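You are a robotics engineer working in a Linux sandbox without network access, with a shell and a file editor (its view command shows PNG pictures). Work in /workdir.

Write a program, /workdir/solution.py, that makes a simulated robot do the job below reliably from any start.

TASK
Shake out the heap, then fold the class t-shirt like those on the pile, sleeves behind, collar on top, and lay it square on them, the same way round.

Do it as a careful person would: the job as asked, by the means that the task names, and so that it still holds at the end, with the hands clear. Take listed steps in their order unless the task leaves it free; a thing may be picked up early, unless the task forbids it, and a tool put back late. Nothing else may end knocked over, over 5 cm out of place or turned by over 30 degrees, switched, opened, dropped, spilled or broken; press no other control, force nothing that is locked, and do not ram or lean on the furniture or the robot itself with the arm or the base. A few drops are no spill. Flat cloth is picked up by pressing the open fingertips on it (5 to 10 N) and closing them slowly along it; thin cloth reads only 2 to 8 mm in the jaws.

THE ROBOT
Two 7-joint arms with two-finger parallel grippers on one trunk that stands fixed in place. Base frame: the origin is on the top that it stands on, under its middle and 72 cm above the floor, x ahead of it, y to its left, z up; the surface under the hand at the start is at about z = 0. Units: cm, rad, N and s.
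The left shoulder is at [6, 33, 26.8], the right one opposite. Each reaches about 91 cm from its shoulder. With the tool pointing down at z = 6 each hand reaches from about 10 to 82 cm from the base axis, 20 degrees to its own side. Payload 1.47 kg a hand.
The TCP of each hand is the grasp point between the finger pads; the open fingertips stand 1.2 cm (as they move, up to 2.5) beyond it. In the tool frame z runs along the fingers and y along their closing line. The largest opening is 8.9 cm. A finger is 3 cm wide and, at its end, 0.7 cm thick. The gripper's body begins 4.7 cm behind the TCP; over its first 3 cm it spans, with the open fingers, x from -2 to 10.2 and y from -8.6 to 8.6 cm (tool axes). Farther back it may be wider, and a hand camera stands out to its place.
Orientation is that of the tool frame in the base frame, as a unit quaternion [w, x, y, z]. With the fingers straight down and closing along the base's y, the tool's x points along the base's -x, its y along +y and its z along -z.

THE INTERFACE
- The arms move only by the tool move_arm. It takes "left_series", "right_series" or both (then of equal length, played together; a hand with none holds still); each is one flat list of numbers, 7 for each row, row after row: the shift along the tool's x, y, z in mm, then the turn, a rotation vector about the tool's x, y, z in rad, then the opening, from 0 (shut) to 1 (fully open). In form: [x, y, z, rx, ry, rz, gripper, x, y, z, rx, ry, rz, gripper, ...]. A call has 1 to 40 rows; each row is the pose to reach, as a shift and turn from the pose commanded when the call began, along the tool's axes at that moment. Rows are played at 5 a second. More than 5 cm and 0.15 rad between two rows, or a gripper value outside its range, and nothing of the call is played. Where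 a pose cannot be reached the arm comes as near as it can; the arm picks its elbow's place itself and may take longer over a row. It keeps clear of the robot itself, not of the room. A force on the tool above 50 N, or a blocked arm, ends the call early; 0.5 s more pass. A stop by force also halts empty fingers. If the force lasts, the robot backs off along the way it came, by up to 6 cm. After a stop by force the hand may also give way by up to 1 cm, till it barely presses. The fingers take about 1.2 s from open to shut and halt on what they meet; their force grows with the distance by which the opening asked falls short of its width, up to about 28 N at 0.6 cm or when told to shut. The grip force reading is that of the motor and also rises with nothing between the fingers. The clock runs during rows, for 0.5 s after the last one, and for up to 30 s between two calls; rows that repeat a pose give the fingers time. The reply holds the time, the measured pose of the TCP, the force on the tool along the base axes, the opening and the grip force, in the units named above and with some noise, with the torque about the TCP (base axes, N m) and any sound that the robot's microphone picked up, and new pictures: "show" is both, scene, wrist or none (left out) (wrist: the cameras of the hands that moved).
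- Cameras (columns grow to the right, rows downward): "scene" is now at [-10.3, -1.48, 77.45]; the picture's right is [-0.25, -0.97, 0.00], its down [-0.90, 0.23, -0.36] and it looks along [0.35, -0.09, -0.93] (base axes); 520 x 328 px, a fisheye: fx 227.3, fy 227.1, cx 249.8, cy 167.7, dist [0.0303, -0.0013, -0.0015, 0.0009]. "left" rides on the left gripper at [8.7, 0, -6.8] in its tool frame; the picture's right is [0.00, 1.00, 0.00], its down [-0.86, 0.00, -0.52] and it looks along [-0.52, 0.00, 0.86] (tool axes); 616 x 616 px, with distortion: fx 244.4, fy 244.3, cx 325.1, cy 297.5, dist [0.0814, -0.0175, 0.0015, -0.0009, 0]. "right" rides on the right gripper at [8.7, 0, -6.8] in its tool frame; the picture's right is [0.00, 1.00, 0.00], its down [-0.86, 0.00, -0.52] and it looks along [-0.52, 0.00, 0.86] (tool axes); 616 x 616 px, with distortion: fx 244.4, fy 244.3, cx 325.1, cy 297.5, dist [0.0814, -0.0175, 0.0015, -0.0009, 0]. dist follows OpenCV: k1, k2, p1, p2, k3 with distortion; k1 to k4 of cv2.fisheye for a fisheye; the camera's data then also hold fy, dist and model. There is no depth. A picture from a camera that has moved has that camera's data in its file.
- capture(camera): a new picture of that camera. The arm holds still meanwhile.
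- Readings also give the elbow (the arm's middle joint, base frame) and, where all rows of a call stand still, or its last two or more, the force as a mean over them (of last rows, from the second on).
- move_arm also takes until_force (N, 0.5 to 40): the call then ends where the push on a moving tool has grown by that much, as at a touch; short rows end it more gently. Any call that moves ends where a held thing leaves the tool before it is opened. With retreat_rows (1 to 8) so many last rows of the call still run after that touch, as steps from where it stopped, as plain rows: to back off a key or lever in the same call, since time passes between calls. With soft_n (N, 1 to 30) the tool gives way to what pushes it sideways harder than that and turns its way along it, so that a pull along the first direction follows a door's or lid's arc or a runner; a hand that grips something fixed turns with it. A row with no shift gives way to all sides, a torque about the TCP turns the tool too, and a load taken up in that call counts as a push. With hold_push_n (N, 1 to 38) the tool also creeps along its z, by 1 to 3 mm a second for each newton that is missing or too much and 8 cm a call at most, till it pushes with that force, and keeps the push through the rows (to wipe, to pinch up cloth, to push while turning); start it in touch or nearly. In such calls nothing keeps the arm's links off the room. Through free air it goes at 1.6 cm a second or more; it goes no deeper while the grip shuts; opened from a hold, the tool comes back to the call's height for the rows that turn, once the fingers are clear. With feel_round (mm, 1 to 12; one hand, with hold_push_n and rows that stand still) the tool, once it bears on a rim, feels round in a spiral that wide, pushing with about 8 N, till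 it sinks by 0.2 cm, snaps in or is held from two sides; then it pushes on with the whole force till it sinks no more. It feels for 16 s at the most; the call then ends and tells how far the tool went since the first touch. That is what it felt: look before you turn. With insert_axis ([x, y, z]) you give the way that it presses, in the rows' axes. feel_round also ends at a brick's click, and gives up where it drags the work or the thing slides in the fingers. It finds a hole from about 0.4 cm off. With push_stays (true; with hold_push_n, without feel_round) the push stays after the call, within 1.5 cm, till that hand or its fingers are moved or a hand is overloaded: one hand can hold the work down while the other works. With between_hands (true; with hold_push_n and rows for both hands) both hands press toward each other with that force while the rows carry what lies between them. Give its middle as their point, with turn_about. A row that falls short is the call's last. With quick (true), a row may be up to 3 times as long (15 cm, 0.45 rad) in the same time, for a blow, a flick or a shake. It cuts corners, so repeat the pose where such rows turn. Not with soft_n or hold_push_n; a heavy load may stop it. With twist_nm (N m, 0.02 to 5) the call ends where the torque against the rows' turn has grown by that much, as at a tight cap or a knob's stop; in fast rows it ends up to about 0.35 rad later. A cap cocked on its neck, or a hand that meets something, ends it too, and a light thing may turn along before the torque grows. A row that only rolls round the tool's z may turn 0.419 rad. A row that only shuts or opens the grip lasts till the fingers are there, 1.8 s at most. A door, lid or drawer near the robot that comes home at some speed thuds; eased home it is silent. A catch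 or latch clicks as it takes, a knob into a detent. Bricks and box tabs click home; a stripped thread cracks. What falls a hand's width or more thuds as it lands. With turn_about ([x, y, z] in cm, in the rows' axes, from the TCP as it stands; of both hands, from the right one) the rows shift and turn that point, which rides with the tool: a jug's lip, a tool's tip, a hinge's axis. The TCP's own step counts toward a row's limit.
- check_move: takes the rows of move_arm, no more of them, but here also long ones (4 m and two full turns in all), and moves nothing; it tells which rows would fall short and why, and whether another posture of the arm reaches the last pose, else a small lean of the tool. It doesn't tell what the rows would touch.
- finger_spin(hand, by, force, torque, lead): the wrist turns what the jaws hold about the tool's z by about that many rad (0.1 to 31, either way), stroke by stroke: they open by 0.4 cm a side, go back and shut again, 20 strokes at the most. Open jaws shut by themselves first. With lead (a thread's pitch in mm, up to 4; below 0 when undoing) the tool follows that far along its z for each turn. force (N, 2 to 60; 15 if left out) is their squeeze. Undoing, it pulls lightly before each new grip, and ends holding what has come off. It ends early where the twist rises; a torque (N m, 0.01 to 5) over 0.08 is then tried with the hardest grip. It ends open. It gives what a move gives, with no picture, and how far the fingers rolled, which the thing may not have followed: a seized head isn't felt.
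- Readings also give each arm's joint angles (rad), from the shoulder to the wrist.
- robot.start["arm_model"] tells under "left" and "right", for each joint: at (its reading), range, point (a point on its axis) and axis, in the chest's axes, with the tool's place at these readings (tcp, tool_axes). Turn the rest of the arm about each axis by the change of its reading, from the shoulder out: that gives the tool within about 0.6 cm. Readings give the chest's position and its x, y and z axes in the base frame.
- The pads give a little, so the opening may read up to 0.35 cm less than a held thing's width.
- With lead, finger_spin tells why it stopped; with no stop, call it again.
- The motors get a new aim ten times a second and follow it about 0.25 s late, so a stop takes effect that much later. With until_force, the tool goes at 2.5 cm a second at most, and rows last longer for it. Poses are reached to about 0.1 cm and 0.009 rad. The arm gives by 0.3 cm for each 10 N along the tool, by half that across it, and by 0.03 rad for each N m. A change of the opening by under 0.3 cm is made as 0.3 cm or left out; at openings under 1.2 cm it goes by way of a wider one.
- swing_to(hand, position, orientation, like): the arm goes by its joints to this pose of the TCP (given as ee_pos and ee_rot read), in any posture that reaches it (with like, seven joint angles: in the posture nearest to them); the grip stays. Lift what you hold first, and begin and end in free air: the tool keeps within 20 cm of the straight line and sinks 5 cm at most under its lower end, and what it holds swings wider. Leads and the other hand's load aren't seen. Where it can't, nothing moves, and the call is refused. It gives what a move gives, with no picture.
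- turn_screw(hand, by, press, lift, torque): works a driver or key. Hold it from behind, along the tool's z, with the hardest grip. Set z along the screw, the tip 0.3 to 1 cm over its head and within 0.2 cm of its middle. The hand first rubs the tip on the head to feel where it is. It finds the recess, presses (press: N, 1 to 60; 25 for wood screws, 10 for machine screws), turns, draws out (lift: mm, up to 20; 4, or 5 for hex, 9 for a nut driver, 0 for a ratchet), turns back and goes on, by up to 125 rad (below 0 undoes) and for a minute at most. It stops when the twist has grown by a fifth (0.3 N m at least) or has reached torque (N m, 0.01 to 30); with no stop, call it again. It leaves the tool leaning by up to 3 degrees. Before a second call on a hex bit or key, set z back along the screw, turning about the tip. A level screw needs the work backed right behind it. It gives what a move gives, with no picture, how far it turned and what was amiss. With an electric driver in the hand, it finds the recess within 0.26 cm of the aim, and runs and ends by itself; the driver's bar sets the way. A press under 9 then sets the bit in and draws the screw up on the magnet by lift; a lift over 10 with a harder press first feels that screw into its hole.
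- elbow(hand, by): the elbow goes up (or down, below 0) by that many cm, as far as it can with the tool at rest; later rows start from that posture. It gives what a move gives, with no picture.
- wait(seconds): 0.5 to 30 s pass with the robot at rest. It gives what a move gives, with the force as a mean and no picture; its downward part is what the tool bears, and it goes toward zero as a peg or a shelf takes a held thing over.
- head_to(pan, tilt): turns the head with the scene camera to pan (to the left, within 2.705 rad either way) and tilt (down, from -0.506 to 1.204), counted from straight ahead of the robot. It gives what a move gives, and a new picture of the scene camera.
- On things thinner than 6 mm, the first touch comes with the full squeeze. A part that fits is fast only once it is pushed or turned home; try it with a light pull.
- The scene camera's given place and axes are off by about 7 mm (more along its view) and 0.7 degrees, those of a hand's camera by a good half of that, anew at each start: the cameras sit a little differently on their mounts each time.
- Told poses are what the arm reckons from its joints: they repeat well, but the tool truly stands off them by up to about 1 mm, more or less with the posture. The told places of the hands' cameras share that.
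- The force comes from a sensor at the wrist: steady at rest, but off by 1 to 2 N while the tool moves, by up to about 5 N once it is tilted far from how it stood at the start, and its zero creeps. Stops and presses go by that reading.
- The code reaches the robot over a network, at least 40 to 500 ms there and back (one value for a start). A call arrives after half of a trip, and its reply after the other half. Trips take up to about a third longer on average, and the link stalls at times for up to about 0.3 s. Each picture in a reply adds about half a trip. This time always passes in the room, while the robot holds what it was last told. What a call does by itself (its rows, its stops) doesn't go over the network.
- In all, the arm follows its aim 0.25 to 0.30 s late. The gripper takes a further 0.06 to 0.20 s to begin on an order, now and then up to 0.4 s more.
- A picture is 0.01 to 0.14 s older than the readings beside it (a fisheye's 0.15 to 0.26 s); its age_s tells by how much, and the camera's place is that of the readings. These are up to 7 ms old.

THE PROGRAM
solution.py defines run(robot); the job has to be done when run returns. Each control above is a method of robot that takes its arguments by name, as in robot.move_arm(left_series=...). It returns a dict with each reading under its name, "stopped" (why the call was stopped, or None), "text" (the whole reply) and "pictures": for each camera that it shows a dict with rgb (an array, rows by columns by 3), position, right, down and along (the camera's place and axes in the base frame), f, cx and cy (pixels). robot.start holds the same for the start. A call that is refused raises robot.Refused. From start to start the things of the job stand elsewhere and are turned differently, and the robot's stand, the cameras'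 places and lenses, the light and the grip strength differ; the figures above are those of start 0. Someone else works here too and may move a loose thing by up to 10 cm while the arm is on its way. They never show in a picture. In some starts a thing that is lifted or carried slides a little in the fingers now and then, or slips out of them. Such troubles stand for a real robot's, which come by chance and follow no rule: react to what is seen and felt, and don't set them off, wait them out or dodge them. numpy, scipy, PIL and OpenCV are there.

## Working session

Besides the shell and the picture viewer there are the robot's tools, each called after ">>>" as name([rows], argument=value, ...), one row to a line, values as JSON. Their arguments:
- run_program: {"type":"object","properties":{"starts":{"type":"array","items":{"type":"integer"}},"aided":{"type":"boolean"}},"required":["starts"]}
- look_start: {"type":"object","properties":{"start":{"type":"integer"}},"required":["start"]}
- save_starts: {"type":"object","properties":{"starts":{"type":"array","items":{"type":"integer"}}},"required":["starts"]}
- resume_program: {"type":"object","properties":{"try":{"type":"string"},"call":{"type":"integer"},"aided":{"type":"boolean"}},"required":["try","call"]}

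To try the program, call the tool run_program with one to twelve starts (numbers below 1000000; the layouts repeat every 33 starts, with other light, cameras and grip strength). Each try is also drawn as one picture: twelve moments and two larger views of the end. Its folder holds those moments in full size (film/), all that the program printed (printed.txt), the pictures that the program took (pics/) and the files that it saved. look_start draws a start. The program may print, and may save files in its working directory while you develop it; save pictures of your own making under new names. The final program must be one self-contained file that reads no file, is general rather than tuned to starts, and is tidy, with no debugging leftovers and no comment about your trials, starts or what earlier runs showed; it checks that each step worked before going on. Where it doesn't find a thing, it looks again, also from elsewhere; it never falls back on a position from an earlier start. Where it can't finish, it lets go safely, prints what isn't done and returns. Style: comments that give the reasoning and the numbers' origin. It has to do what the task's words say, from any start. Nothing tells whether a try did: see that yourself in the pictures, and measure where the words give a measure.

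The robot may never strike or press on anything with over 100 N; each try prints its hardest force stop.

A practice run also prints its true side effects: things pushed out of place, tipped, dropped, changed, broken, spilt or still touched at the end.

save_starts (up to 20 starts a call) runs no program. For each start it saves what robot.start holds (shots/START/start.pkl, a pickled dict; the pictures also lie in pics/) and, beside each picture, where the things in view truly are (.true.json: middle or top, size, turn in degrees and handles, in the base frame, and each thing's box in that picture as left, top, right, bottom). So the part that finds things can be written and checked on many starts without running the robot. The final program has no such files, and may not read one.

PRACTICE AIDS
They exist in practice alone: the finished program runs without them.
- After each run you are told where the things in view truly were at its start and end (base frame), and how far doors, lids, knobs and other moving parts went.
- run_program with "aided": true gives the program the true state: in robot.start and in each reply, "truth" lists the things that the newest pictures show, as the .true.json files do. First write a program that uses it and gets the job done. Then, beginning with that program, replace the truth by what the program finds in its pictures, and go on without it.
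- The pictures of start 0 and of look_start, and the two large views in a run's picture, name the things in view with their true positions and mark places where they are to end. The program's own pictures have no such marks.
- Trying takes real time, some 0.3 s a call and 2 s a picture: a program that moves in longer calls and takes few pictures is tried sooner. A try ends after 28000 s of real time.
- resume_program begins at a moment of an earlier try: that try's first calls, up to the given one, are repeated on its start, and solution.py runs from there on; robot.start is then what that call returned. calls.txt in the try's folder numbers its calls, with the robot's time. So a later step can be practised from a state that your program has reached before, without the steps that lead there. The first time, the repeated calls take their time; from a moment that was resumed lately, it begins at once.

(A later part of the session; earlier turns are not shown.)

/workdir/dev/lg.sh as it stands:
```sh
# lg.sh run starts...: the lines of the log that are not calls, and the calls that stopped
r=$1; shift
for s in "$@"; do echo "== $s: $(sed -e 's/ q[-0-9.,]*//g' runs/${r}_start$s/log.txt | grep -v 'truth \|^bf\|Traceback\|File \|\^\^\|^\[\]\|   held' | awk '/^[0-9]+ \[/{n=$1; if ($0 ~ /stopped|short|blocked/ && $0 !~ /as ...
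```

>>> run_program(starts=[1,3,4,5,13,15,21,22,10,18,8,9], aided=true)

```text
start 1: the program ran to its end; ended at 131 s after 59 calls; force stops 0; side effects: none; picture: runs/028_start1/film.png
truly, at the start (base frame, cm): teal class t-shirt middle [20.2, 1.6, 3.2], its own corners (two of the hem, then the upper outer ends) [[14.1, 6.7, 0.1], [20.0, 2.3, 0.1], [17.2, -9.0, 0.1], [21.4, 11.0, 0.1]], the middle of its top edge [24.9, -5.7, 0.5], 21% lying open
truly, at the end (base frame, cm): teal class t-shirt middle [20.2, 1.7, 3.1], its own corners (two of the hem, then the upper outer ends) [[14.1, 6.7, 0.1], [20.0, 2.3, 0.1], [17.2, -9.0, 0.1], [21.4, 11.0, 0.1]], the middle of its top edge [24.9, -5.7, 0.5], 21% lying open; folded class t-shirt middle [-26.2, -18.1, 5.2], turned -139.0 degrees; folded class t-shirt middle [-26.4, -18.4, 3.1], turned -138.0 degrees

start 3: the program ran to its end; ended at 139 s after 63 calls; force stops 0; side effects: none; picture: runs/028_start3/film.png
truly, at the start (base frame, cm): teal class t-shirt middle [29.6, 9.5, 3.2], its own corners (two of the hem, then the upper outer ends) [[23.9, 15.0, 0.1], [29.4, 10.2, 0.1], [25.7, -0.9, 0.1], [31.5, 18.7, 0.1]], the middle of its top edge [33.6, 1.8, 0.5], 21% lying open
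truly, at the end (base frame, cm): teal class t-shirt middle [29.6, 9.5, 3.2], its own corners (two of the hem, then the upper outer ends) [[23.9, 15.0, 0.1], [29.4, 10.2, 0.1], [25.7, -0.9, 0.1], [31.5, 18.7, 0.1]], the middle of its top edge [33.6, 1.8, 0.5], 21% lying open; folded class t-shirt middle [-20.0, -16.3, 5.2], turned -160.0 degrees; folded class t-shirt middle [-19.9, -16.0, 3.1], turned -159.0 degrees

start 4: the program ran to its end; ended at 133 s after 60 calls; force stops 0; side effects: none; picture: runs/028_start4/film.png
truly, at the start (base frame, cm): teal class t-shirt middle [24.2, 5.4, 3.2], its own corners (two of the hem, then the upper outer ends) [[16.6, 7.9, 0.1], [23.7, 5.9, 0.1], [25.1, -5.6, 0.1], [21.9, 14.5, 0.1]], the middle of its top edge [31.1, 0.2, 0.5], 20% lying open
truly, at the end (base frame, cm): teal class t-shirt middle [23.6, 5.7, 2.8], its own corners (two of the hem, then the upper outer ends) [[16.5, 7.4, 0.1], [23.5, 5.9, 0.1], [25.1, -5.6, 0.1], [21.4, 14.6, 0.1]], the middle of its top edge [31.2, 0.2, 0.6], 21% lying open; folded class t-shirt middle [-18.4, -13.7, 5.2], turned -115.0 degrees; folded class t-shirt middle [-18.4, -13.9, 3.1], turned -114.0 degrees

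start 5: the program ran to its end; ended at 139 s after 67 calls; force stops 0; side effects: none; picture: runs/028_start5/film.png
truly, at the start (base frame, cm): teal class t-shirt middle [26.0, 4.0, 3.2], its own corners (two of the hem, then the upper outer ends) [[21.2, 10.3, 0.1], [26.0, 4.8, 0.1], [20.6, -5.6, 0.1], [29.3, 12.9, 0.1]], the middle of its top edge [28.9, -4.2, 0.5], 21% lying open
truly, at the end (base frame, cm): teal class t-shirt middle [26.0, 4.0, 3.2], its own corners (two of the hem, then the upper outer ends) [[21.2, 10.3, 0.1], [26.0, 4.8, 0.1], [20.6, -5.6, 0.1], [29.3, 12.9, 0.1]], the middle of its top edge [28.9, -4.2, 0.5], 21% lying open; folded class t-shirt middle [-19.7, -14.2, 5.2], turned -164.0 degrees; folded class t-shirt middle [-19.6, -13.9, 3.1], turned -163.0 degrees

start 13: the program ran to its end; ended at 132 s after 63 calls; force stops 0; side effects: none; picture: runs/028_start13/film.png
truly, at the start (base frame, cm): teal class t-shirt middle [29.5, 9.0, 3.2], its own corners (two of the hem, then the upper outer ends) [[26.2, 16.2, 0.1], [29.6, 9.7, 0.1], [22.1, 0.8, 0.1], [34.7, 16.9, 0.1]], the middle of its top edge [30.5, 0.3, 0.5], 21% lying open
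truly, at the end (base frame, cm): teal class t-shirt middle [29.5, 9.0, 3.2], its own corners (two of the hem, then the upper outer ends) [[26.2, 16.2, 0.1], [29.6, 9.7, 0.1], [22.1, 0.8, 0.1], [34.7, 16.9, 0.1]], the middle of its top edge [30.5, 0.3, 0.5], 21% lying open; folded class t-shirt middle [-22.0, -9.8, 5.2], turned -123.0 degrees

start 15: the program ran to its end; ended at 147 s after 70 calls; force stops 0; side effects: none; picture: runs/028_start15/film.png
truly, at the start (base frame, cm): teal class t-shirt middle [17.3, 8.0, 3.2], its own corners (two of the hem, then the upper outer ends) [[9.8, 10.4, 0.1], [16.8, 8.5, 0.1], [18.3, -3.0, 0.1], [15.0, 17.1, 0.1]], the middle of its top edge [24.3, 2.8, 0.5], 21% lying open
truly, at the end (base frame, cm): teal class t-shirt middle [-14.3, -17.0, 7.1], its own corners (two of the hem, then the upper outer ends) [[-11.3, -13.1, 6.8], [-11.4, -20.8, 6.1], [-2.0, -23.1, 0.6], [-17.9, -13.9, 6.3]], the middle of its top edge [-8.2, -19.4, 3.1], 25% lying open; folded class t-shirt middle [-16.3, -10.3, 5.2], turned -141.0 degrees

start 21: the program ran to its end; ended at 131 s after 60 calls; force stops 0; side effects: none; picture: runs/028_start21/film.png
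truly, at the start (base frame, cm): teal class t-shirt middle [27.5, 9.5, 3.2], its own corners (two of the hem, then the upper outer ends) [[22.4, 15.6, 0.1], [27.4, 10.3, 0.1], [22.5, -0.3, 0.1], [30.4, 18.5, 0.1]], the middle of its top edge [30.7, 1.4, 0.5], 21% lying open
truly, at the end (base frame, cm): teal class t-shirt middle [27.5, 9.5, 3.2], its own corners (two of the hem, then the upper outer ends) [[22.4, 15.6, 0.1], [27.4, 10.3, 0.1], [22.5, -0.3, 0.1], [30.4, 18.5, 0.1]], the middle of its top edge [30.7, 1.4, 0.5], 21% lying open; folded class t-shirt middle [-17.6, -9.3, 5.2], turned -125.0 degrees

start 22: the program ran to its end; ended at 129 s after 56 calls; force stops 0; side effects: none; picture: runs/028_start22/film.png
truly, at the start (base frame, cm): teal class t-shirt middle [24.8, 13.1, 3.2], its own corners (two of the hem, then the upper outer ends) [[17.8, 16.8, 0.1], [24.4, 13.7, 0.1], [23.9, 2.1, 0.1], [24.1, 22.5, 0.1]], the middle of its top edge [30.8, 6.8, 0.5], 20% lying open
truly, at the end (base frame, cm): teal class t-shirt middle [24.1, 13.3, 2.8], its own corners (two of the hem, then the upper outer ends) [[17.4, 16.7, 0.1], [24.1, 13.8, 0.1], [23.9, 2.1, 0.1], [23.5, 22.7, 0.1]], the middle of its top edge [30.8, 6.8, 0.6], 21% lying open; folded class t-shirt middle [-21.8, -6.2, 5.2], turned -156.0 degrees

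start 10: the program ran to its end; ended at 145 s after 63 calls; force stops 0; side effects: none; picture: runs/028_start10/film.png
truly, at the start (base frame, cm): teal class t-shirt middle [16.6, 11.2, 3.2], its own corners (two of the hem, then the upper outer ends) [[9.7, 15.2, 0.1], [16.2, 11.9, 0.1], [15.3, 0.3, 0.1], [16.3, 20.7, 0.1]], the middle of its top edge [22.3, 4.7, 0.5], 21% lying open
truly, at the end (base frame, cm): teal class t-shirt middle [-22.3, -5.8, 6.9], its own corners (two of the hem, then the upper outer ends) [[-27.3, -1.0, 6.3], [-25.9, -4.0, 6.4], [-16.1, -16.9, 0.1], [-22.4, 1.5, 6.3]], the middle of its top edge [-11.4, -11.8, 3.2], 30% lying open

start 18: the program ran to its end; ended at 126 s after 56 calls; force stops 0; side effects: none; picture: runs/028_start18/film.png
truly, at the start (base frame, cm): teal class t-shirt middle [26.2, 10.6, 3.2], its own corners (two of the hem, then the upper outer ends) [[21.4, 16.9, 0.1], [26.2, 11.4, 0.1], [20.9, 1.0, 0.1], [29.5, 19.5, 0.1]], the middle of its top edge [29.1, 2.4, 0.5], 21% lying open
truly, at the end (base frame, cm): teal class t-shirt middle [26.3, 10.6, 3.2], its own corners (two of the hem, then the upper outer ends) [[21.4, 16.9, 0.1], [26.2, 11.4, 0.1], [20.9, 1.0, 0.1], [29.5, 19.5, 0.1]], the middle of its top edge [29.1, 2.4, 0.5], 21% lying open; folded class t-shirt middle [-20.2, -10.5, 5.2], turned -138.0 degrees; folded class t-shirt middle [-20.3, -10.7, 3.1], turned -137.0 degrees; folded class t-shirt middle [-20.4, -11.3, 1.0], turned -138.0 degrees

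start 8: the program ran to its end; ended at 139 s after 62 calls; force stops 0; side effects: class tee is still touched; picture: runs/028_start8/film.png
truly, at the start (base frame, cm): teal class t-shirt middle [18.1, 14.7, 3.2], its own corners (two of the hem, then the upper outer ends) [[12.9, 20.7, 0.1], [18.0, 15.4, 0.1], [13.4, 4.7, 0.1], [20.8, 23.8, 0.1]], the middle of its top edge [21.5, 6.7, 0.5], 21% lying open
truly, at the end (base frame, cm): teal class t-shirt middle [-18.3, -5.8, 5.3], its own corners (two of the hem, then the upper outer ends) [[-26.8, -4.6, 6.4], [-24.6, -12.8, 6.4], [-8.8, -10.3, 0.1], [-19.8, -0.7, 2.7]], the middle of its top edge [-9.5, -5.3, 0.2], 36% lying open; folded class t-shirt middle [-22.9, -9.5, 5.2], turned -103.0 degrees

start 9: the program ran to its end; ended at 150 s after 66 calls; force stops 0; side effects: none; picture: runs/028_start9/film.png
truly, at the start (base frame, cm): teal class t-shirt middle [16.9, 7.4, 3.2], its own corners (two of the hem, then the upper outer ends) [[10.5, 12.1, 0.1], [16.6, 8.1, 0.1], [14.4, -3.4, 0.1], [17.5, 16.8, 0.1]], the middle of its top edge [21.9, 0.3, 0.5], 21% lying open
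truly, at the end (base frame, cm): teal class t-shirt middle [-18.2, -13.0, 6.3], its own corners (two of the hem, then the upper outer ends) [[-27.4, -7.9, 6.4], [-17.9, -21.1, 0.2], [-6.1, -10.9, 1.2], [-19.6, -9.2, 6.3]], the middle of its top edge [-12.2, -16.2, 5.5], 28% lying open; folded class t-shirt middle [-20.0, -7.4, 5.2], turned -129.0 degrees
```

```bash
cd /workdir; ls; sh dev/lg.sh 028 1 3 4 5 13 15 21 22 10 18 8 9 | cut -c1-220 | head -250
```

```text
dev
old
pics
runs
shots
sim
solution.py
src
start0
state
v
== 1: @ layout 1;@9 pile;@23 pile -26.4,-17.8 -47.5 20.8,17.0,5.9;@23 final L-1: 31,20 -111 L1: 18,-23 45 S1: 20,-17 51 S-1: 37,-15 141;@26 packet 20,12 170 LW 22.0,17.2 w 16.3,16.7,17.2,17.6,17.8 out 0.2,0.5 fill 1.00 p
== 3: @ layout 3;@18 pile -19.9,-16.4 -68.2 21.1,17.3,5.9;@18 final L-1: 32,-21 108 L1: 19,-22 51 S1: 22,-14 48 S-1: 43,-8 150;@22 packet 20,13 170 LW 22.0,17.2 w 16.3,16.7,17.2,17.6,17.8 out 0.2,0.4 fill 1.00 pr 5.0,0.2
== 4: @ layout 4;@17 pile -18.1,-13.5 -25.9 21.8,18.2,5.9;@17 final L-1: 33,22 -105 L1: 20,-22 51 S1: 23,-13 51 S-1: 46,3 -156;@21 packet 20,12 170 LW 21.9,17.2 w 16.4,16.7,17.2,17.6,17.8 out 0.1,0.5 fill 1.00 pr 5.0,0.2
== 5: @ layout 5;@10 pile;@25 pile -20.3,-14.1 -71.6 21.1,17.2,6.0;@25 final L-1: 50,-9 165 L1: 20,-20 51 S1: 23,-13 51 S-1: 44,-8 150;@29 packet 20,12 170 LW 22.0,17.2 w 16.4,16.7,17.2,17.6,17.8 out 0.2,0.5 fill 1.00 pr
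== 13: @ layout 13;@9 pile;@21 elbow right 0.9 [-2.7, -51.1, 48.79] want z 48.5;@24 elbow right 0.9 [-9.38, -44.9, 49.29] want z 49.4;@27 pile -21.6,-9.5 -32.5 21.6,17.9,5.9;@27 final L-1: 34,20 -108 L1: 20,-22 51 S1: 22
== 15: @ layout 15;@10 pile;@25 pile -15.7,-10.1 -49.4 21.2,17.4,5.9;@25 final L-1: 31,21 -108 L1: 19,-23 48 S1: 22,-14 48 S-1: 42,-10 147;@28 packet 20,12 170 LW 21.9,17.2 w 16.4,16.7,17.2,17.6,17.8 out 0.1,0.5 fill 1.0
== 21: @ layout 21;@9 pile;@24 pile -18.0,-9.2 -33.7 20.8,17.1,5.9;@24 final L-1: 31,21 -108 L1: 19,-23 48 S1: 22,-13 51 S-1: 39,-18 135;@28 packet 20,12 170 LW 21.9,17.2 w 16.3,16.7,17.2,17.6,17.8 out 0.2,0.5 fill 1.00 
== 22: @ layout 22;@9 pile;@24 pile -20.8,-6.4 -64.7 21.6,17.7,5.9;@24 final L-1: 32,21 -108 L1: 19,-22 51 S-1: 42,8 -150 S1: 20,-13 51;@28 packet 20,12 170 LW 21.9,17.2 w 16.4,16.7,17.2,17.6,17.7 out 0.2,0.5 fill 1.00 p
== 10: @ layout 10;@10 pile;@29 pile -23.7,-3.4 -64.7 20.8,17.1,6.0;@29 final L1: 16,-17 48 L-1: 31,23 -108 S-1: 38,16 -138 S1: 18,19 -57;@32 packet 20,12 170 LW 21.9,17.2 w 16.4,16.6,17.2,17.6,17.8 out 0.2,0.5 fill 1.00
== 18: @ layout 18;@9 pile;@25 pile -20.0,-10.4 -46.2 20.9,17.1,5.9;@25 final L-1: 31,21 -108 L1: 19,-23 48 S1: 22,-15 51 S-1: 41,-16 138;@29 packet 20,12 170 LW 21.9,17.2 w 16.4,16.7,17.2,17.6,17.8 out 0.2,0.5 fill 1.00
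== 8: @ layout 8;@10 pile;@21 elbow right 0.9 [-4.8, -50.39, 48.4] want z 48.8;@24 elbow right 0.9 [-10.18, -43.8, 49.3] want z 49.4;@27 pile -22.3,-9.5 -12.5 21.6,17.9,5.9;@27 final L-1: 34,16 -117 L1: 16,-23 45 S-1: 35
== 9: @ layout 9;@10 pile;@30 pile -20.3,-7.5 -38.7 20.9,18.0,5.9;@30 final L-1: 34,20 -108 L1: 20,-22 51 S1: 23,-13 51 S-1: 43,6 -153;@33 packet 20,12 170 LW 22.0,17.2 w 16.4,16.7,17.2,17.6,17.8 out 0.2,0.6 fill 1.00 pr
```

```bash
cd /workdir; cat src/a_base.py src/b_sight.py
```

```text
import itertools

import cv2
import numpy as np
from scipy import ndimage, optimize
from scipy.spatial.transform import Rotation

UP = np.array([0.0, 0.0, 1.0])
HANDS = ("left", "right")
OTHER = {"left": "right", "right": "left"}
SIDES = {"left": 1, "right": -1}
SHOULDER = {"left": np.array([6.0, 33.0, 26.8]), "right": np.array([6.0, -33.0, 26.8])}
MAX_OPENING = 8.9
QUARTERS, EIGHTHS = np.arange(4) * np.pi / 2, np.arange(8) * np.pi / 4


def unit(v):
    v = np.asarray(v, float)
    return v / (np.linalg.norm(v, axis=-1, keepdims=True) + 1e-12)


def wrap(angle):
    return (angle + np.pi) % (2 * np.pi) - np.pi


def heading(v):
    v = np.asarray(v, float)
    return np.arctan2(v[..., 1], v[..., 0])


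def along(angle):
    return np.stack([np.cos(angle), np.sin(angle)], -1)


def left_of(v):
    v = np.asarray(v, float)
    return np.stack([-v[..., 1], v[..., 0]], -1)


def at_height(xy, z):
    xy = np.asarray(xy, float)[..., :2]
    return np.concatenate([xy, np.broadcast_to(np.asarray(z, float)[..., None], xy.shape[:-1] + (1,))], -1)


# ---------------------------------------------------------------- cameras

def project(pic, points):
    """Pixels of base-frame points, and whether the picture shows them."""
    d = np.asarray(points, float) - pic["position"]
    x, y, z = d @ pic["right"], d @ pic["down"], d @ pic["along"]
    k = pic["dist"]
    if pic["model"] == "fisheye":
        r = np.hypot(x, y) + 1e-9
        angle = np.arctan2(r, z)
        bent = angle * np.polyval([k[3], k[2], k[1], k[0], 1.0], angle ** 2)
        u, v = x / r * bent, y / r * bent
        seen = angle < 1.05  # the lens goes black a little beyond this
    else:
        a, b = x / np.maximum(z, 1e-3), y / np.maximum(z, 1e-3)
        r2 = a * a + b * b
        gain = np.polyval([k[4], k[1], k[0], 1.0], r2)
        u = a * gain + 2 * k[2] * a * b + k[3] * (r2 + 2 * a * a)
        v = b * gain + k[2] * (r2 + 2 * b * b) + 2 * k[3] * a * b
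        seen = (z > 0.1) & (r2 < 3.2)  # the picture's corners; beyond, the polynomial turns back
    px = np.stack([pic["f"] * u + pic["cx"], pic["fy"] * v + pic["cy"]], -1)
    rows, cols = pic["rgb"].shape[:2]
    seen &= (px[..., 0] > 1) & (px[..., 0] < cols - 2) & (px[..., 1] > 1) & (px[..., 1] < rows - 2)
    return px, seen


# ---------------------------------------------------------------- poses

# A pose is seven numbers: the fingertips' place (z is that of their lowest edge), the heading of the
# hand's camera side, the lean (the way the fingertips are swung out, in rad) and the opening in cm.
# A way is an array of poses.
TIP, Z, TURN, LEAN, OPENING = slice(0, 3), 2, 3, slice(4, 6), 6
FINGER = 2.7  # from the TCP to the ends of the nearly shut fingers


def pose(tip=(0.0, 0.0, 0.0), turn=0.0, lean=(0.0, 0.0), opening=0.0):
    parts = [np.asarray(tip, float), np.asarray(turn, float)[..., None],
             np.asarray(lean, float), np.asarray(opening, float)[..., None]]
    shape = np.broadcast_shapes(*(part.shape[:-1] for part in parts))
    return np.concatenate([np.broadcast_to(part, shape + part.shape[-1:]) for part in parts], -1)


def changed(q, **parts):
    return pose(**{"tip": q[..., TIP], "turn": q[..., TURN], "lean": q[..., LEAN], "opening": q[..., OPENING], **parts})


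def resampled(way, times):
    """The way's poses at fractional row numbers."""
    return np.stack([np.interp(times, np.arange(len(way)), column) for column in np.transpose(way)], -1)


def finer(way, parts):
    return resampled(way, np.arange((len(way) - 1) * parts + 1) / parts)


def fingers(q):
    """The way the fingers point."""
    tilt = np.linalg.norm(q[..., LEAN], axis=-1)
    return at_height(unit(q[..., LEAN]) * np.sin(tilt)[..., None], -np.cos(tilt))


def tool_frame(q):
    """The TCP and the tool's axes; a leaning finger, 3 by 0.7 cm at its end, stands on an edge."""
    x = at_height(along(q[..., TURN]), 0)
    upright = np.stack([x, np.cross(x, UP), np.broadcast_to(-UP, x.shape)], -1)
    tilt = Rotation.from_rotvec(at_height(-left_of(q[..., LEAN]), 0).reshape(-1, 3)).as_matrix()
    axes = tilt.reshape(upright.shape) @ upright
    edge = np.abs(axes[..., 2, :2]) @ [[1.5], [0.7]]
    return q[..., TIP] - FINGER * axes[..., 2] + UP * edge, axes


def flange(q):
    """Where the hand's axis meets the arm, 24.7 cm behind the TCP in the arm model."""
    return q[..., TIP] - (FINGER + 24.7) * fingers(q)


def bearing(hand, p):
    """The heading from a shoulder; an arm gets behind the robot on the mast's side, so it counts on round that way."""
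    return wrap(heading(np.asarray(p, float)[..., :2] - SHOULDER[hand][:2]) + SIDES[hand]) - SIDES[hand]


def roll(hand, q):
    """The last joint's angle: it reads zero with the camera facing away from the shoulder."""
    return q[..., TURN] - bearing(hand, flange(q))


def facing(hand, way):
    """The way with whole turns added to its headings, so that the last joint stays in mid-range."""
    rolls = roll(hand, way)
    middle = (rolls.max(-1, keepdims=True) + rolls.min(-1, keepdims=True)) / 2
    return changed(way, turn=way[..., TURN] + wrap(middle) - middle)


class Arms:
    """Moves the hands through poses given in the base frame."""

    def __init__(self, robot):
        self.robot, self.now = robot, robot.start
        self.asked = {h: self.now[h + "_grip_width"] for h in HANDS}

    def call(self, name, **arguments):
        self.now = getattr(self.robot, name)(**arguments)
        return self.now

    def width(self, hand):
        return self.now[hand + "_grip_width"]

    def measured(self, hand):
        w, x, y, z = self.now[hand + "_ee_rot"]
        return np.array(self.now[hand + "_ee_pos"], float), Rotation.from_quat([x, y, z, w]).as_matrix()

    def where(self, hand):
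        p, axes = self.measured(hand)
        lean = unit(axes[:2, 2]) * np.arccos(np.clip(-axes[2, 2], -1, 1))
        upright = Rotation.from_rotvec(at_height(left_of(lean), 0)).as_matrix() @ axes
        q = pose(p, heading(upright[:, 0]), lean, self.asked[hand])
        q[TIP] += p - tool_frame(q)[0]
        # The last joint tells which of the headings a full turn apart the wrist is really at.
        q[TURN] += 2 * np.pi * np.round((self.now[hand + "_joint angles"][6] * SIDES[hand] - roll(hand, q)) / (2 * np.pi))
        return q

    def series(self, rows):
        """Rows of poses as move_arm takes them."""
        series = {}
        for hand, way in rows.items():
            (p, axes), (places, turned) = self.measured(hand), tool_frame(way)
            numbers = np.c_[10 * (places - p) @ axes, Rotation.from_matrix(axes.T @ turned).as_rotvec(),
                            np.clip(way[:, OPENING] / MAX_OPENING, 0, 1)]
            series[hand + "_series"] = numbers.round(4).ravel().tolist()
        return series

    def play(self, rows, **options):
        """Sends rows as they are; False where the robot stopped."""
        rows = {h: np.array(way) for h, way in rows.items()}
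        for first in range(0, max(map(len, rows.values())), 40):
            part = {h: way[first:first + 40] for h, way in rows.items()}
            self.asked.update({h: way[-1, OPENING] for h, way in part.items()})
            if self.call("move_arm", **self.series(part), **options)["stopped"]:
                return False
        return True

    def go(self, ways, step=4.3, **options):
        """Plays the hands' ways together, at most step cm a row and within move_arm's limits."""
        ways = {h: np.vstack([self.where(h), way]) for h, way in ways.items()}
        legs = np.diff(list(ways.values()), axis=1)
        turns = np.linalg.norm(legs[..., TURN:OPENING], axis=-1) / (0.4 if options.get("quick") else 0.135)
        counts = np.ceil(np.maximum(np.linalg.norm(legs[..., TIP], axis=-1) / step, turns).max(0) + 1e-6)
        times = np.concatenate([leg + np.arange(1, count + 1) / count for leg, count in enumerate(counts)])
        return self.play({h: resampled(way, times) for h, way in ways.items()}, **options)

    def picture(self, camera):
        return self.robot.capture(camera=camera)["pictures"][camera]


# ---------------------------------------------------------------- seeing from above

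class Grid:
    """Square cells on the table's plane; arrays over it are indexed [x, y]."""

    def __init__(self, middle, half, cell):
        self.cell, self.corner = cell, np.asarray(middle, float)[:2] - half
        steps = np.arange(0, 2 * half, cell)
        self.xy = self.corner + np.stack(np.meshgrid(steps, steps, indexing="ij"), -1)

    def read(self, array, xy, outside=0.0):
        """The array's values at places, interpolated."""
        index = np.moveaxis((np.asarray(xy, float)[..., :2] - self.corner) / self.cell, -1, 0)
        flat = ndimage.map_coordinates(array.astype(np.float32), index.reshape(2, -1), order=1, cval=outside)
        return flat.reshape(index.shape[1:])


def log_colours(pic, points):
    """log(R/G), log(B/G) and log(G) where the points show; the ratios hardly change with the light."""
    px, seen = project(pic, points)
    px = np.where(seen[..., None], px, 0).astype(np.float32)
    smooth = cv2.GaussianBlur(pic["rgb"].astype(np.float32), (0, 0), 0.7)
    r, g, b = np.moveaxis(np.log(cv2.remap(smooth, px[..., 0], px[..., 1], cv2.INTER_LINEAR) + 3), -1, 0)
    return np.stack([r - g, b - g, g], -1), seen


def behind(eye, points, balls):
    """Which points the balls (x, y, z, radius) hide from the eye."""
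    rays = unit(points - eye).astype(np.float32)
    hidden = np.zeros(rays.shape[:-1], bool)
    for ball in balls:
        distance = np.linalg.norm(ball[:3] - eye)
        if distance > ball[3]:
            hidden |= rays @ ((ball[:3] - eye) / distance) > np.sqrt(1 - (ball[3] / distance) ** 2)
    return hidden


class View:
    """The cloth around a place as seen from above, put together from pictures."""

    def __init__(self, sights, middle, height=0.5, half=34.0, cell=0.25, pile=None):
        """sights: (picture, balls that stand in its way), the best first."""
        self.grid = Grid(middle, half, cell)
        points = at_height(self.grid.xy, height)
        self.colours, self.seen = np.zeros(points.shape, np.float32), np.zeros(points.shape[:2], bool)
        for pic, balls in sights:
            colours, seen = log_colours(pic, points)
            seen &= ~behind(pic["position"], points, balls) & ~self.seen
            if pile:
                seen &= ~pile.hides(pic["position"], points)
            if pic["model"] != "fisheye":
                # The fingertips reach up to 25 rows below the middle of a hand camera's picture.
                seen &= project(pic, points)[0][..., 1] < pic["cy"] + 20
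            self.colours[seen] = colours[seen]
            self.seen |= seen
        self.teal = self.seen & is_cloth(self.colours)
        self.mask = self.points = self.picture = None

    def of(self, piece):
        """Makes it the view of one piece: its cells, its points and those of its print."""
        self.mask, self.points, self.picture = piece, self.grid.xy[piece], self.grid.xy[self.orange() & piece]
        return self

    def pieces(self, allowed=True):
        """The pieces of cloth larger than a palm, their prints included."""
        labels, _ = ndimage.label(ndimage.binary_opening(self.teal & allowed))
        large = [k for k, cells in enumerate(np.bincount(labels.ravel())) if k and cells * self.grid.cell ** 2 > 60]
        pieces = [(labels == k) | (self.orange() & hull(labels == k)) for k in large]
        # The print's lettering may run out at a fold; closing gaps of 1.5 cm keeps it inside.
        return [ndimage.binary_fill_holes(piece | ndimage.binary_closing(piece, iterations=round(0.8 / self.grid.cell)))
                for piece in pieces]

    def orange(self):
        """The print is much less blue than the table's wood, and redder unless the picture's red is at its top."""
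        wood = np.median(self.colours[self.seen & ~self.teal & ndimage.binary_dilation(self.teal, iterations=24)], 0)
        off = self.colours - wood
        red = (off[..., 0] > 0.1) | (self.colours[..., 0] + self.colours[..., 2] > np.log(245))
        return ndimage.binary_opening(self.seen & red & (off[..., 1] < -0.2) & (off[..., 2] > -0.65))

    def shows_print(self, least=8):
        """The print's orange covers about 20 square cm."""
        return len(self.picture) * self.grid.cell ** 2 > least

    def roughness(self):
        """How much lighter or darker, in per cent, the most rumpled tenth of the piece is than what lies around."""
        inner = ndimage.binary_erosion(self.mask & self.teal, iterations=5)
        near, wide = (ndimage.gaussian_filter(self.colours[..., 2] * inner, reach)[inner]
                      / ndimage.gaussian_filter(inner * 1.0, reach)[inner] for reach in (2, 10))
        return 100 * np.percentile(np.abs(near - wide), 90) if inner.any() else 100.0

    def area(self, mask):
        return np.count_nonzero(mask) * self.grid.cell ** 2


def hull(mask):
    filled = np.zeros(mask.shape, np.uint8)
    if mask.any():
        cv2.fillConvexPoly(filled, cv2.convexHull(cv2.findNonZero(mask.astype(np.uint8))), 1)
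    return filled > 0


def corner(points, outward):
    """The cloth's last point in a direction, and the way out through it."""
    depth = points @ unit(outward)
    ends = points[depth > depth.max() - 0.4]
    tip = ends[np.linalg.norm(ends - points[np.argmax(depth)], axis=1) < 4].mean(0)
    return tip, unit(tip - points[np.linalg.norm(points - tip, axis=1) < 4].mean(0))


def farthest(points, place):
    return corner(points, points[np.argmax(np.linalg.norm(points - place[:2], axis=1))] - place[:2])


def box(points):
    """Middle, heading of the long side, length and width of the least rectangle round points."""
    middle, sides, degrees = cv2.minAreaRect(points.astype(np.float32))
    return np.array(middle), np.radians(degrees + 90 * (sides[1] > sides[0])), max(sides), min(sides)


def edges(points, stations):
    """The least and the greatest second coordinate of points at these first coordinates."""
    rows = [points[np.abs(points[:, 0] - station) < 0.6, 1] for station in stations]
    return np.transpose([(row.min(), row.max()) if len(row) else (np.nan, np.nan) for row in rows])
```

```bash
cd /workdir; cat dev/lg.sh; for s in 1 3 4 5 13 15 21 22 10 18 8 9; do echo "== $s"; sh dev/lg.sh 028 $s | tr ';' '\n' | sed -n '/packet 20/,$p' | cut -c1-170 | grep -v '^@[0-9]* packet' | head -24 | tr '\n' ';' | cut -c1-1300; echo; done
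```

```text
# lg.sh run starts...: the lines of the log that are not calls, and the calls that stopped
r=$1; shift
for s in "$@"; do echo "== $s: $(sed -e 's/ q[-0-9.,]*//g' runs/${r}_start$s/log.txt | grep -v 'truth \|^bf\|Traceback\|File \|\^\^\|^\[\]\|   held' | awk '/^[0-9]+ \[/{n=$1; if ($0 ~ /stopped|short|blocked/ && $0 !~ /as much as was asked/) {sub(/ L .* F-?[0-9]+ /," "); print substr($0,1,170)}; next} {print "@" n " " substr($0,1,190)}' | tr -s ' ' | tr '\n' ';')"; done
== 1
@26 station -5.0,15.0 174;@28 station -5.0,15.0 174;@32 elbow left -0.9 [18.8, 55.41, 41.6] want z 41.9;@43 room lifting_ways lr 54 0.3 lean0 0.08;@44 elbow right 0.9 [8.42, -51.2, 50.3] want z 50.1;@46 elbow right 0.9 [-17.01, -33.4, 45.7] want z 45.4;@48 elbow right 0.9 [-18.51, -30.2, 43.49] want z 43.2;@50 elbow right 0.9 [-20.41, -30.51, 40.3] want z 42.9;@51 elbow right 0.9 [-16.68, -32.1, 46.1] want z 47.9;@52 elbow right 0.9 [-14.58, -50.39, 39.5] want z 49.2;@56 ONPILE t=124 off 0.1,-0.1 ext 9.7,7.9 10.3,8.6 w 16.5,16.3,16.3,16.3,16.5 rough 0;@59 DONE;;

== 3
@22 station -5.0,15.0 168;@24 station -5.0,15.0 168;@28 elbow left -0.9 [18.9, 55.3, 41.81] want z 42.0;@39 room lifting_ways lr 62 -0.1 lean0 0.25;@41 elbow left 0.9 [-2.1, 56.6, 43.0] want z 43.1;@42 elbow right 0.9 [9.61, -50.5, 50.61] want z 50.1;@44 elbow left 0.9 [8.0, 58.51, 41.99] want z 41.6;@45 elbow right 0.9 [-16.6, -36.1, 45.91] want z 45.7;@47 elbow left 0.9 [10.21, 42.9, 54.61] want z 44.4;@48 elbow right 0.9 [-18.8, -33.43, 43.19] want z 43.1;@51 elbow left 0.9 [10.12, 49.2, 51.49] want z 44.2;@51 elbow right 0.9 [-20.9, -39.61, 37.7] want z 43.0;@53 elbow left 0.9 [11.4, 58.01, 42.12] want z 42.3;@53 elbow right 0.9 [-16.79, -37.8, 45.39] want z 48.0;@54 elbow left 0.9 [-19.22, 33.09, 42.6] want z 46.8;@54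 elbow right 0.9 [-10.71, -53.3, 40.8] want z 49.7;@56 elbow left 0.9 [-15.29, 41.89, 45.6] want z 45.0;@60 ONPILE t=132 off 0.6,-0.4 ext 10.2,7.8 9.8,8.7 w 16.4,16.5,16.4,16.5,16.4 rough 0;@63 DONE;;

== 4
@21 station -5.0,15.0 171;@23 station -5.0,15.0 171;@27 elbow left -0.9 [18.8, 55.38, 41.62] want z 41.9;@37 room lifting_ways lr 42 0.1 lean0 0.10;@39 elbow left 0.9 [8.81, 59.6, 39.9] want z 39.6;@40 elbow right 0.9 [9.6, -50.6, 50.51] want z 50.1;@44 elbow left 0.9 [8.32, 58.49, 41.92] want z 41.5;@45 elbow right 0.9 [-17.42, -33.19, 45.2] want z 45.4;@47 elbow left 0.9 [10.61, 41.81, 54.9] want z 44.4;@47 elbow right 0.9 [-17.81, -29.69, 44.39] want z 43.1;@50 elbow left 0.9 [1.11, 55.1, 46.1] want z 45.3;@50 elbow right 0.9 [-18.71, -31.99, 43.4] want z 43.8;@51 elbow left 0.9 [9.98, 56.69, 44.42] want z 43.4;@51 elbow right 0.9 [-17.1, -32.09, 45.49] want z 48.0;@53 elbow left 0.9 [-1.49, 21.69, 53.31] want z 46.0;@53 elbow right 0.9 [-9.71, -57.2, 34.0] want z 48.4;@57 ONPILE t=125 off 0.2,-0.3 ext 9.9,7.8 10.2,8.7 w 16.4,16.4,16.4,16.4,16.4 rough 0;@60 DONE;;

== 5
@29 station -5.0,15.0 171;@31 station -5.0,15.0 171;@34 elbow left -0.9 [18.81, 55.19, 41.99] want z 42.1;@45 room lifting_ways lr 61 -0.1 lean0 0.22;@47 elbow left 0.9 [9.09, 59.51, 40.11] want z 39.7;@48 elbow right 0.9 [8.51, -51.41, 50.09] want z 50.0;@50 elbow left 0.9 [8.19, 58.81, 41.49] want z 41.6;@50 elbow right 0.9 [-15.29, -35.19, 47.5] want z 45.7;@52 elbow left 0.9 [10.3, 43.1, 54.51] want z 44.4;@53 elbow right 0.9 [-18.51, -32.78, 43.79] want z 43.2;@56 elbow left 0.9 [7.8, 56.09, 45.49] want z 45.0;@56 elbow right 0.9 [-21.3, -38.88, 36.99] want z 42.9;@57 elbow left 0.9 [11.19, 58.31, 41.58] want z 43.1;@57 elbow right 0.9 [-16.8, -37.71, 45.31] want z 48.0;@58 elbow left 0.9 [-18.81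, 31.41, 43.1] want z 47.6;@58 elbow right 0.9 [-9.3, -55.8, 38.3] want z 49.6;@64 ONPILE t=132 off 0.2,-0.3 ext 9.9,7.8 10.1,8.7 w 16.4,16.4,16.5,16.5,16.4 rough 0;@67 DONE;;

== 13
@30 station -5.0,15.0 171;@32 station -5.0,15.0 171;@36 elbow left -0.9 [18.7, 55.3, 41.8] want z 42.0;@47 room lifting_ways lr 38 0.7 lean0 0.10;@48 elbow right 0.9 [8.31, -50.99, 50.4] want z 50.2;@50 elbow right 0.9 [-17.11, -33.21, 45.58] want z 45.4;@52 elbow right 0.9 [-18.6, -30.8, 43.41] want z 43.2;@54 elbow right 0.9 [-21.01, -35.01, 39.18] want z 43.6;@55 elbow right 0.9 [-16.91, -34.8, 45.7] want z 48.0;@56 elbow right 0.9 [-13.41, -50.19, 41.4] want z 49.4;@60 ONPILE t=125 off 0.2,-0.4 ext 9.9,7.8 10.1,8.7 w 16.4,16.5,16.4,16.4,16.5 rough 0;@63 DONE;;

== 15
@28 station -5.0,15.0 171;@30 station -5.0,15.0 171;@34 elbow left -0.9 [19.1, 55.2, 41.8] want z 42.1;@45 room lifting_ways lr 54 0.4 lean0 0.06;@47 elbow left 0.9 [8.82, 59.48, 40.1] want z 39.7;@48 elbow right 0.9 [8.81, -51.12, 50.28] want z 50.0;@51 elbow left 0.9 [9.49, 58.3, 42.11] want z 42.1;@52 elbow right 0.9 [-17.59, -32.31, 44.89] want z 45.3;@54 elbow left 0.9 [11.41, 42.49, 54.5] want z 44.3;@54 elbow right 0.9 [-17.71, -29.3, 44.4] want z 43.1;@57 elbow left 0.9 [-3.4, 54.0, 45.7] want z 45.7;@57 elbow right 0.9 [-18.61, -31.82, 43.51] want z 43.8;@58 elbow left 0.9 [5.41, 58.5, 42.21] want z 44.7;@58 elbow right 0.9 [-16.41, -34.69, 46.3] want z 48.1;59 [826 t=124.7 c=24] lift_onto_pile<run stopped in row 18 (left hand): the held thing left the tool; the commanded pose is now the measured one ;@60 elbow left 0.9 [-15.61, 35.7, 47.11] want z 46.7;@60 elbow right 0.9 [-10.51, -56.8, 33.8] want z 48.8;@61 elbow left 0.9 [-16.52, 33.5, 46.2] want z 46.0;@61 elbow right 0.9 [-8.59, -58.41, 32.1] want z 48.4;@67 ONPILE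 t=140 off 0.0,-1.0 ext 9.7,7.1 10.4,9.4 w 16.5,16.5,16.4,16.4,16.5 rough 0;@70 DONE;;

== 21
@28 station -5.0,15.0 171;@30 station -5.0,15.0 171;@34 elbow left -0.9 [18.69, 55.3, 41.9] want z 42.0;@45 room lifting_ways lr 50 0.4 lean0 0.09;@46 elbow right 0.9 [8.69, -51.11, 50.3] want z 50.0;@48 elbow right 0.9 [-17.29, -33.8, 45.3] want z 45.3;@50 elbow right 0.9 [-19.01, -30.68, 42.8] want z 43.2;@52 elbow right 0.9 [-20.59, -35.49, 39.98] want z 43.9;@53 elbow right 0.9 [-17.69, -36.01, 44.61] want z 48.1;@54 elbow right 0.9 [-8.89, -55.72, 38.9] want z 48.6;@58 ONPILE t=125 off 0.2,-0.6 ext 9.8,7.6 10.2,8.9 w 16.4,16.5,16.5,16.4,16.4 rough 0;@60 DONE;;

== 22
@28 station -7.6,16.2 165;@30 station -6.4,15.0 168;@33 elbow left -0.9 [18.71, 55.29, 41.91] want z 42.0;@44 room lifting_ways lr 50 0.8 lean0 0.08;@45 elbow right 0.9 [8.39, -51.21, 50.19] want z 50.1;@46 elbow right 0.9 [-17.09, -32.3, 45.5] want z 45.6;@47 elbow right 0.9 [-18.98, -30.2, 42.71] want z 42.9;@49 elbow right 0.9 [-21.11, -33.29, 39.1] want z 43.1;@50 elbow right 0.9 [-17.38, -32.91, 45.19] want z 47.8;@51 elbow right 0.9 [-13.52, -50.2, 41.2] want z 49.8;@52 elbow right 0.9 [-22.0, -35.31, 36.81] want z 43.4;@53 elbow right 0.9 [-21.0, -32.0, 39.31] want z 44.8;@54 ONPILE t=125 off 0.1,-0.3 ext 9.8,7.9 10.2,8.7 w 16.5,16.3,16.4,16.5,16.4 rough 0;@56 DONE;;

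== 10
@32 station -7.6,16.2 165;@34 station -7.6,16.2 165;@37 elbow left -0.9 [18.99, 55.21, 41.79] want z 42.2;@48 room lifting_ways lr 50 0.8 lean0 0.07;@49 elbow right 0.9 [8.39, -51.22, 50.31] want z 50.1;@51 elbow right 0.9 [-17.32, -30.7, 45.19] want z 45.2;@52 elbow right 0.9 [-19.2, -28.8, 42.12] want z 42.4;@54 elbow right 0.9 [-20.29, -31.59, 40.7] want z 43.1;@55 elbow right 0.9 [-16.3, -31.92, 46.48] want z 47.8;@56 elbow right 0.9 [-18.19, -39.81, 42.71] want z 49.0;@60 elbow right 0.9 [-18.0, -27.41, 43.5] want z 43.4;@61 ONPILE t=141 off 0.6,-0.5 ext 10.3,7.6 9.7,8.9 w 16.3,16.4,16.5,16.5,16.4 rough 0;@63 DONE;;

== 18
@29 station -5.0,15.0 168;@31 station -5.0,15.0 168;@35 elbow left -0.9 [18.79, 55.21, 41.89] want z 42.0;@45 room lifting_ways lr 49 0.5 lean0 0.12;@46 elbow right 0.9 [9.1, -50.69, 50.48] want z 50.1;@48 elbow right 0.9 [-16.8, -34.09, 45.91] want z 45.6;@49 elbow right 0.9 [-17.69, -30.19, 44.6] want z 43.1;@51 elbow right 0.9 [-21.39, -34.31, 38.4] want z 42.7;@52 elbow right 0.9 [-16.69, -34.7, 46.0] want z 47.8;@53 elbow right 0.9 [-7.58, -56.7, 38.59] want z 48.1;54 [298 t=122.6 c=22] lift_onto_pile<run left hand out of reach, approached as far as the arm can: row 8 (row 8: the arm would meet the robot's body; short by 1.2 cm and;@54 elbow right 0.9 [-12.09, -53.2, 39.21] want z 48.1;55 [300 t=123.6 c=22] lift_onto_pile<run left hand out of reach, approached as far as the arm can: row 1 (row 1: the arm would meet the robot's body; short by 1.2 cm and;@56 try: f(robot);@56 j.lift_onto_pile(ways);@56 def wrapper(self, *a, **k): f(self, *a, **k); return o(self, *a, **k);@56 self.move(at_row(ways, part), within=4.0, step=step);@56 raise Setback(stop or "a hand falls short of where it is sent");@56 <run_path>.Setback: a hand falls short of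 where it is sent;@56 ;;

== 8
@31 station -7.6,16.2 168;@33 station -7.6,16.2 168;@36 elbow left -0.9 [18.92, 55.4, 41.51] want z 41.9;@47 room lifting_ways lr 42 1.2 lean0 0.06;@48 elbow right 0.9 [9.39, -50.6, 50.58] want z 50.1;@50 elbow right 0.9 [-17.31, -30.91, 45.2] want z 45.2;@51 elbow right 0.9 [-18.99, -28.8, 42.4] want z 42.5;@53 elbow right 0.9 [-18.51, -31.4, 43.7] want z 43.7;@54 elbow right 0.9 [-17.11, -32.0, 45.51] want z 48.0;@55 elbow right 0.9 [-12.5, -52.2, 40.01] want z 49.3;@59 ONPILE t=131 off 0.2,-0.3 ext 9.8,7.9 10.2,8.7 w 16.5,16.5,16.5,16.5,16.5 rough 0;@62 DONE;;

== 9
@33 station -5.0,15.0 174;@35 station -5.0,15.0 174;@39 elbow left -0.9 [18.89, 55.28, 41.7] want z 42.0;@50 room lifting_ways lr 55 0.4 lean0 0.06;@52 elbow right 0.9 [8.3, -50.91, 50.41] want z 50.2;@54 elbow right 0.9 [-16.99, -32.3, 45.7] want z 45.4;@55 elbow right 0.9 [-17.01, -28.91, 45.21] want z 43.2;@57 elbow right 0.9 [-19.19, -27.99, 41.83] want z 42.5;@58 elbow right 0.9 [-15.21, -30.61, 47.5] want z 47.7;@59 elbow right 0.9 [-16.3, -50.29, 36.08] want z 49.2;@63 ONPILE t=142 off 0.4,-0.6 ext 10.0,7.6 10.0,8.9 w 16.5,16.5,16.4,16.5,16.5 rough 0;@66 DONE;;
```

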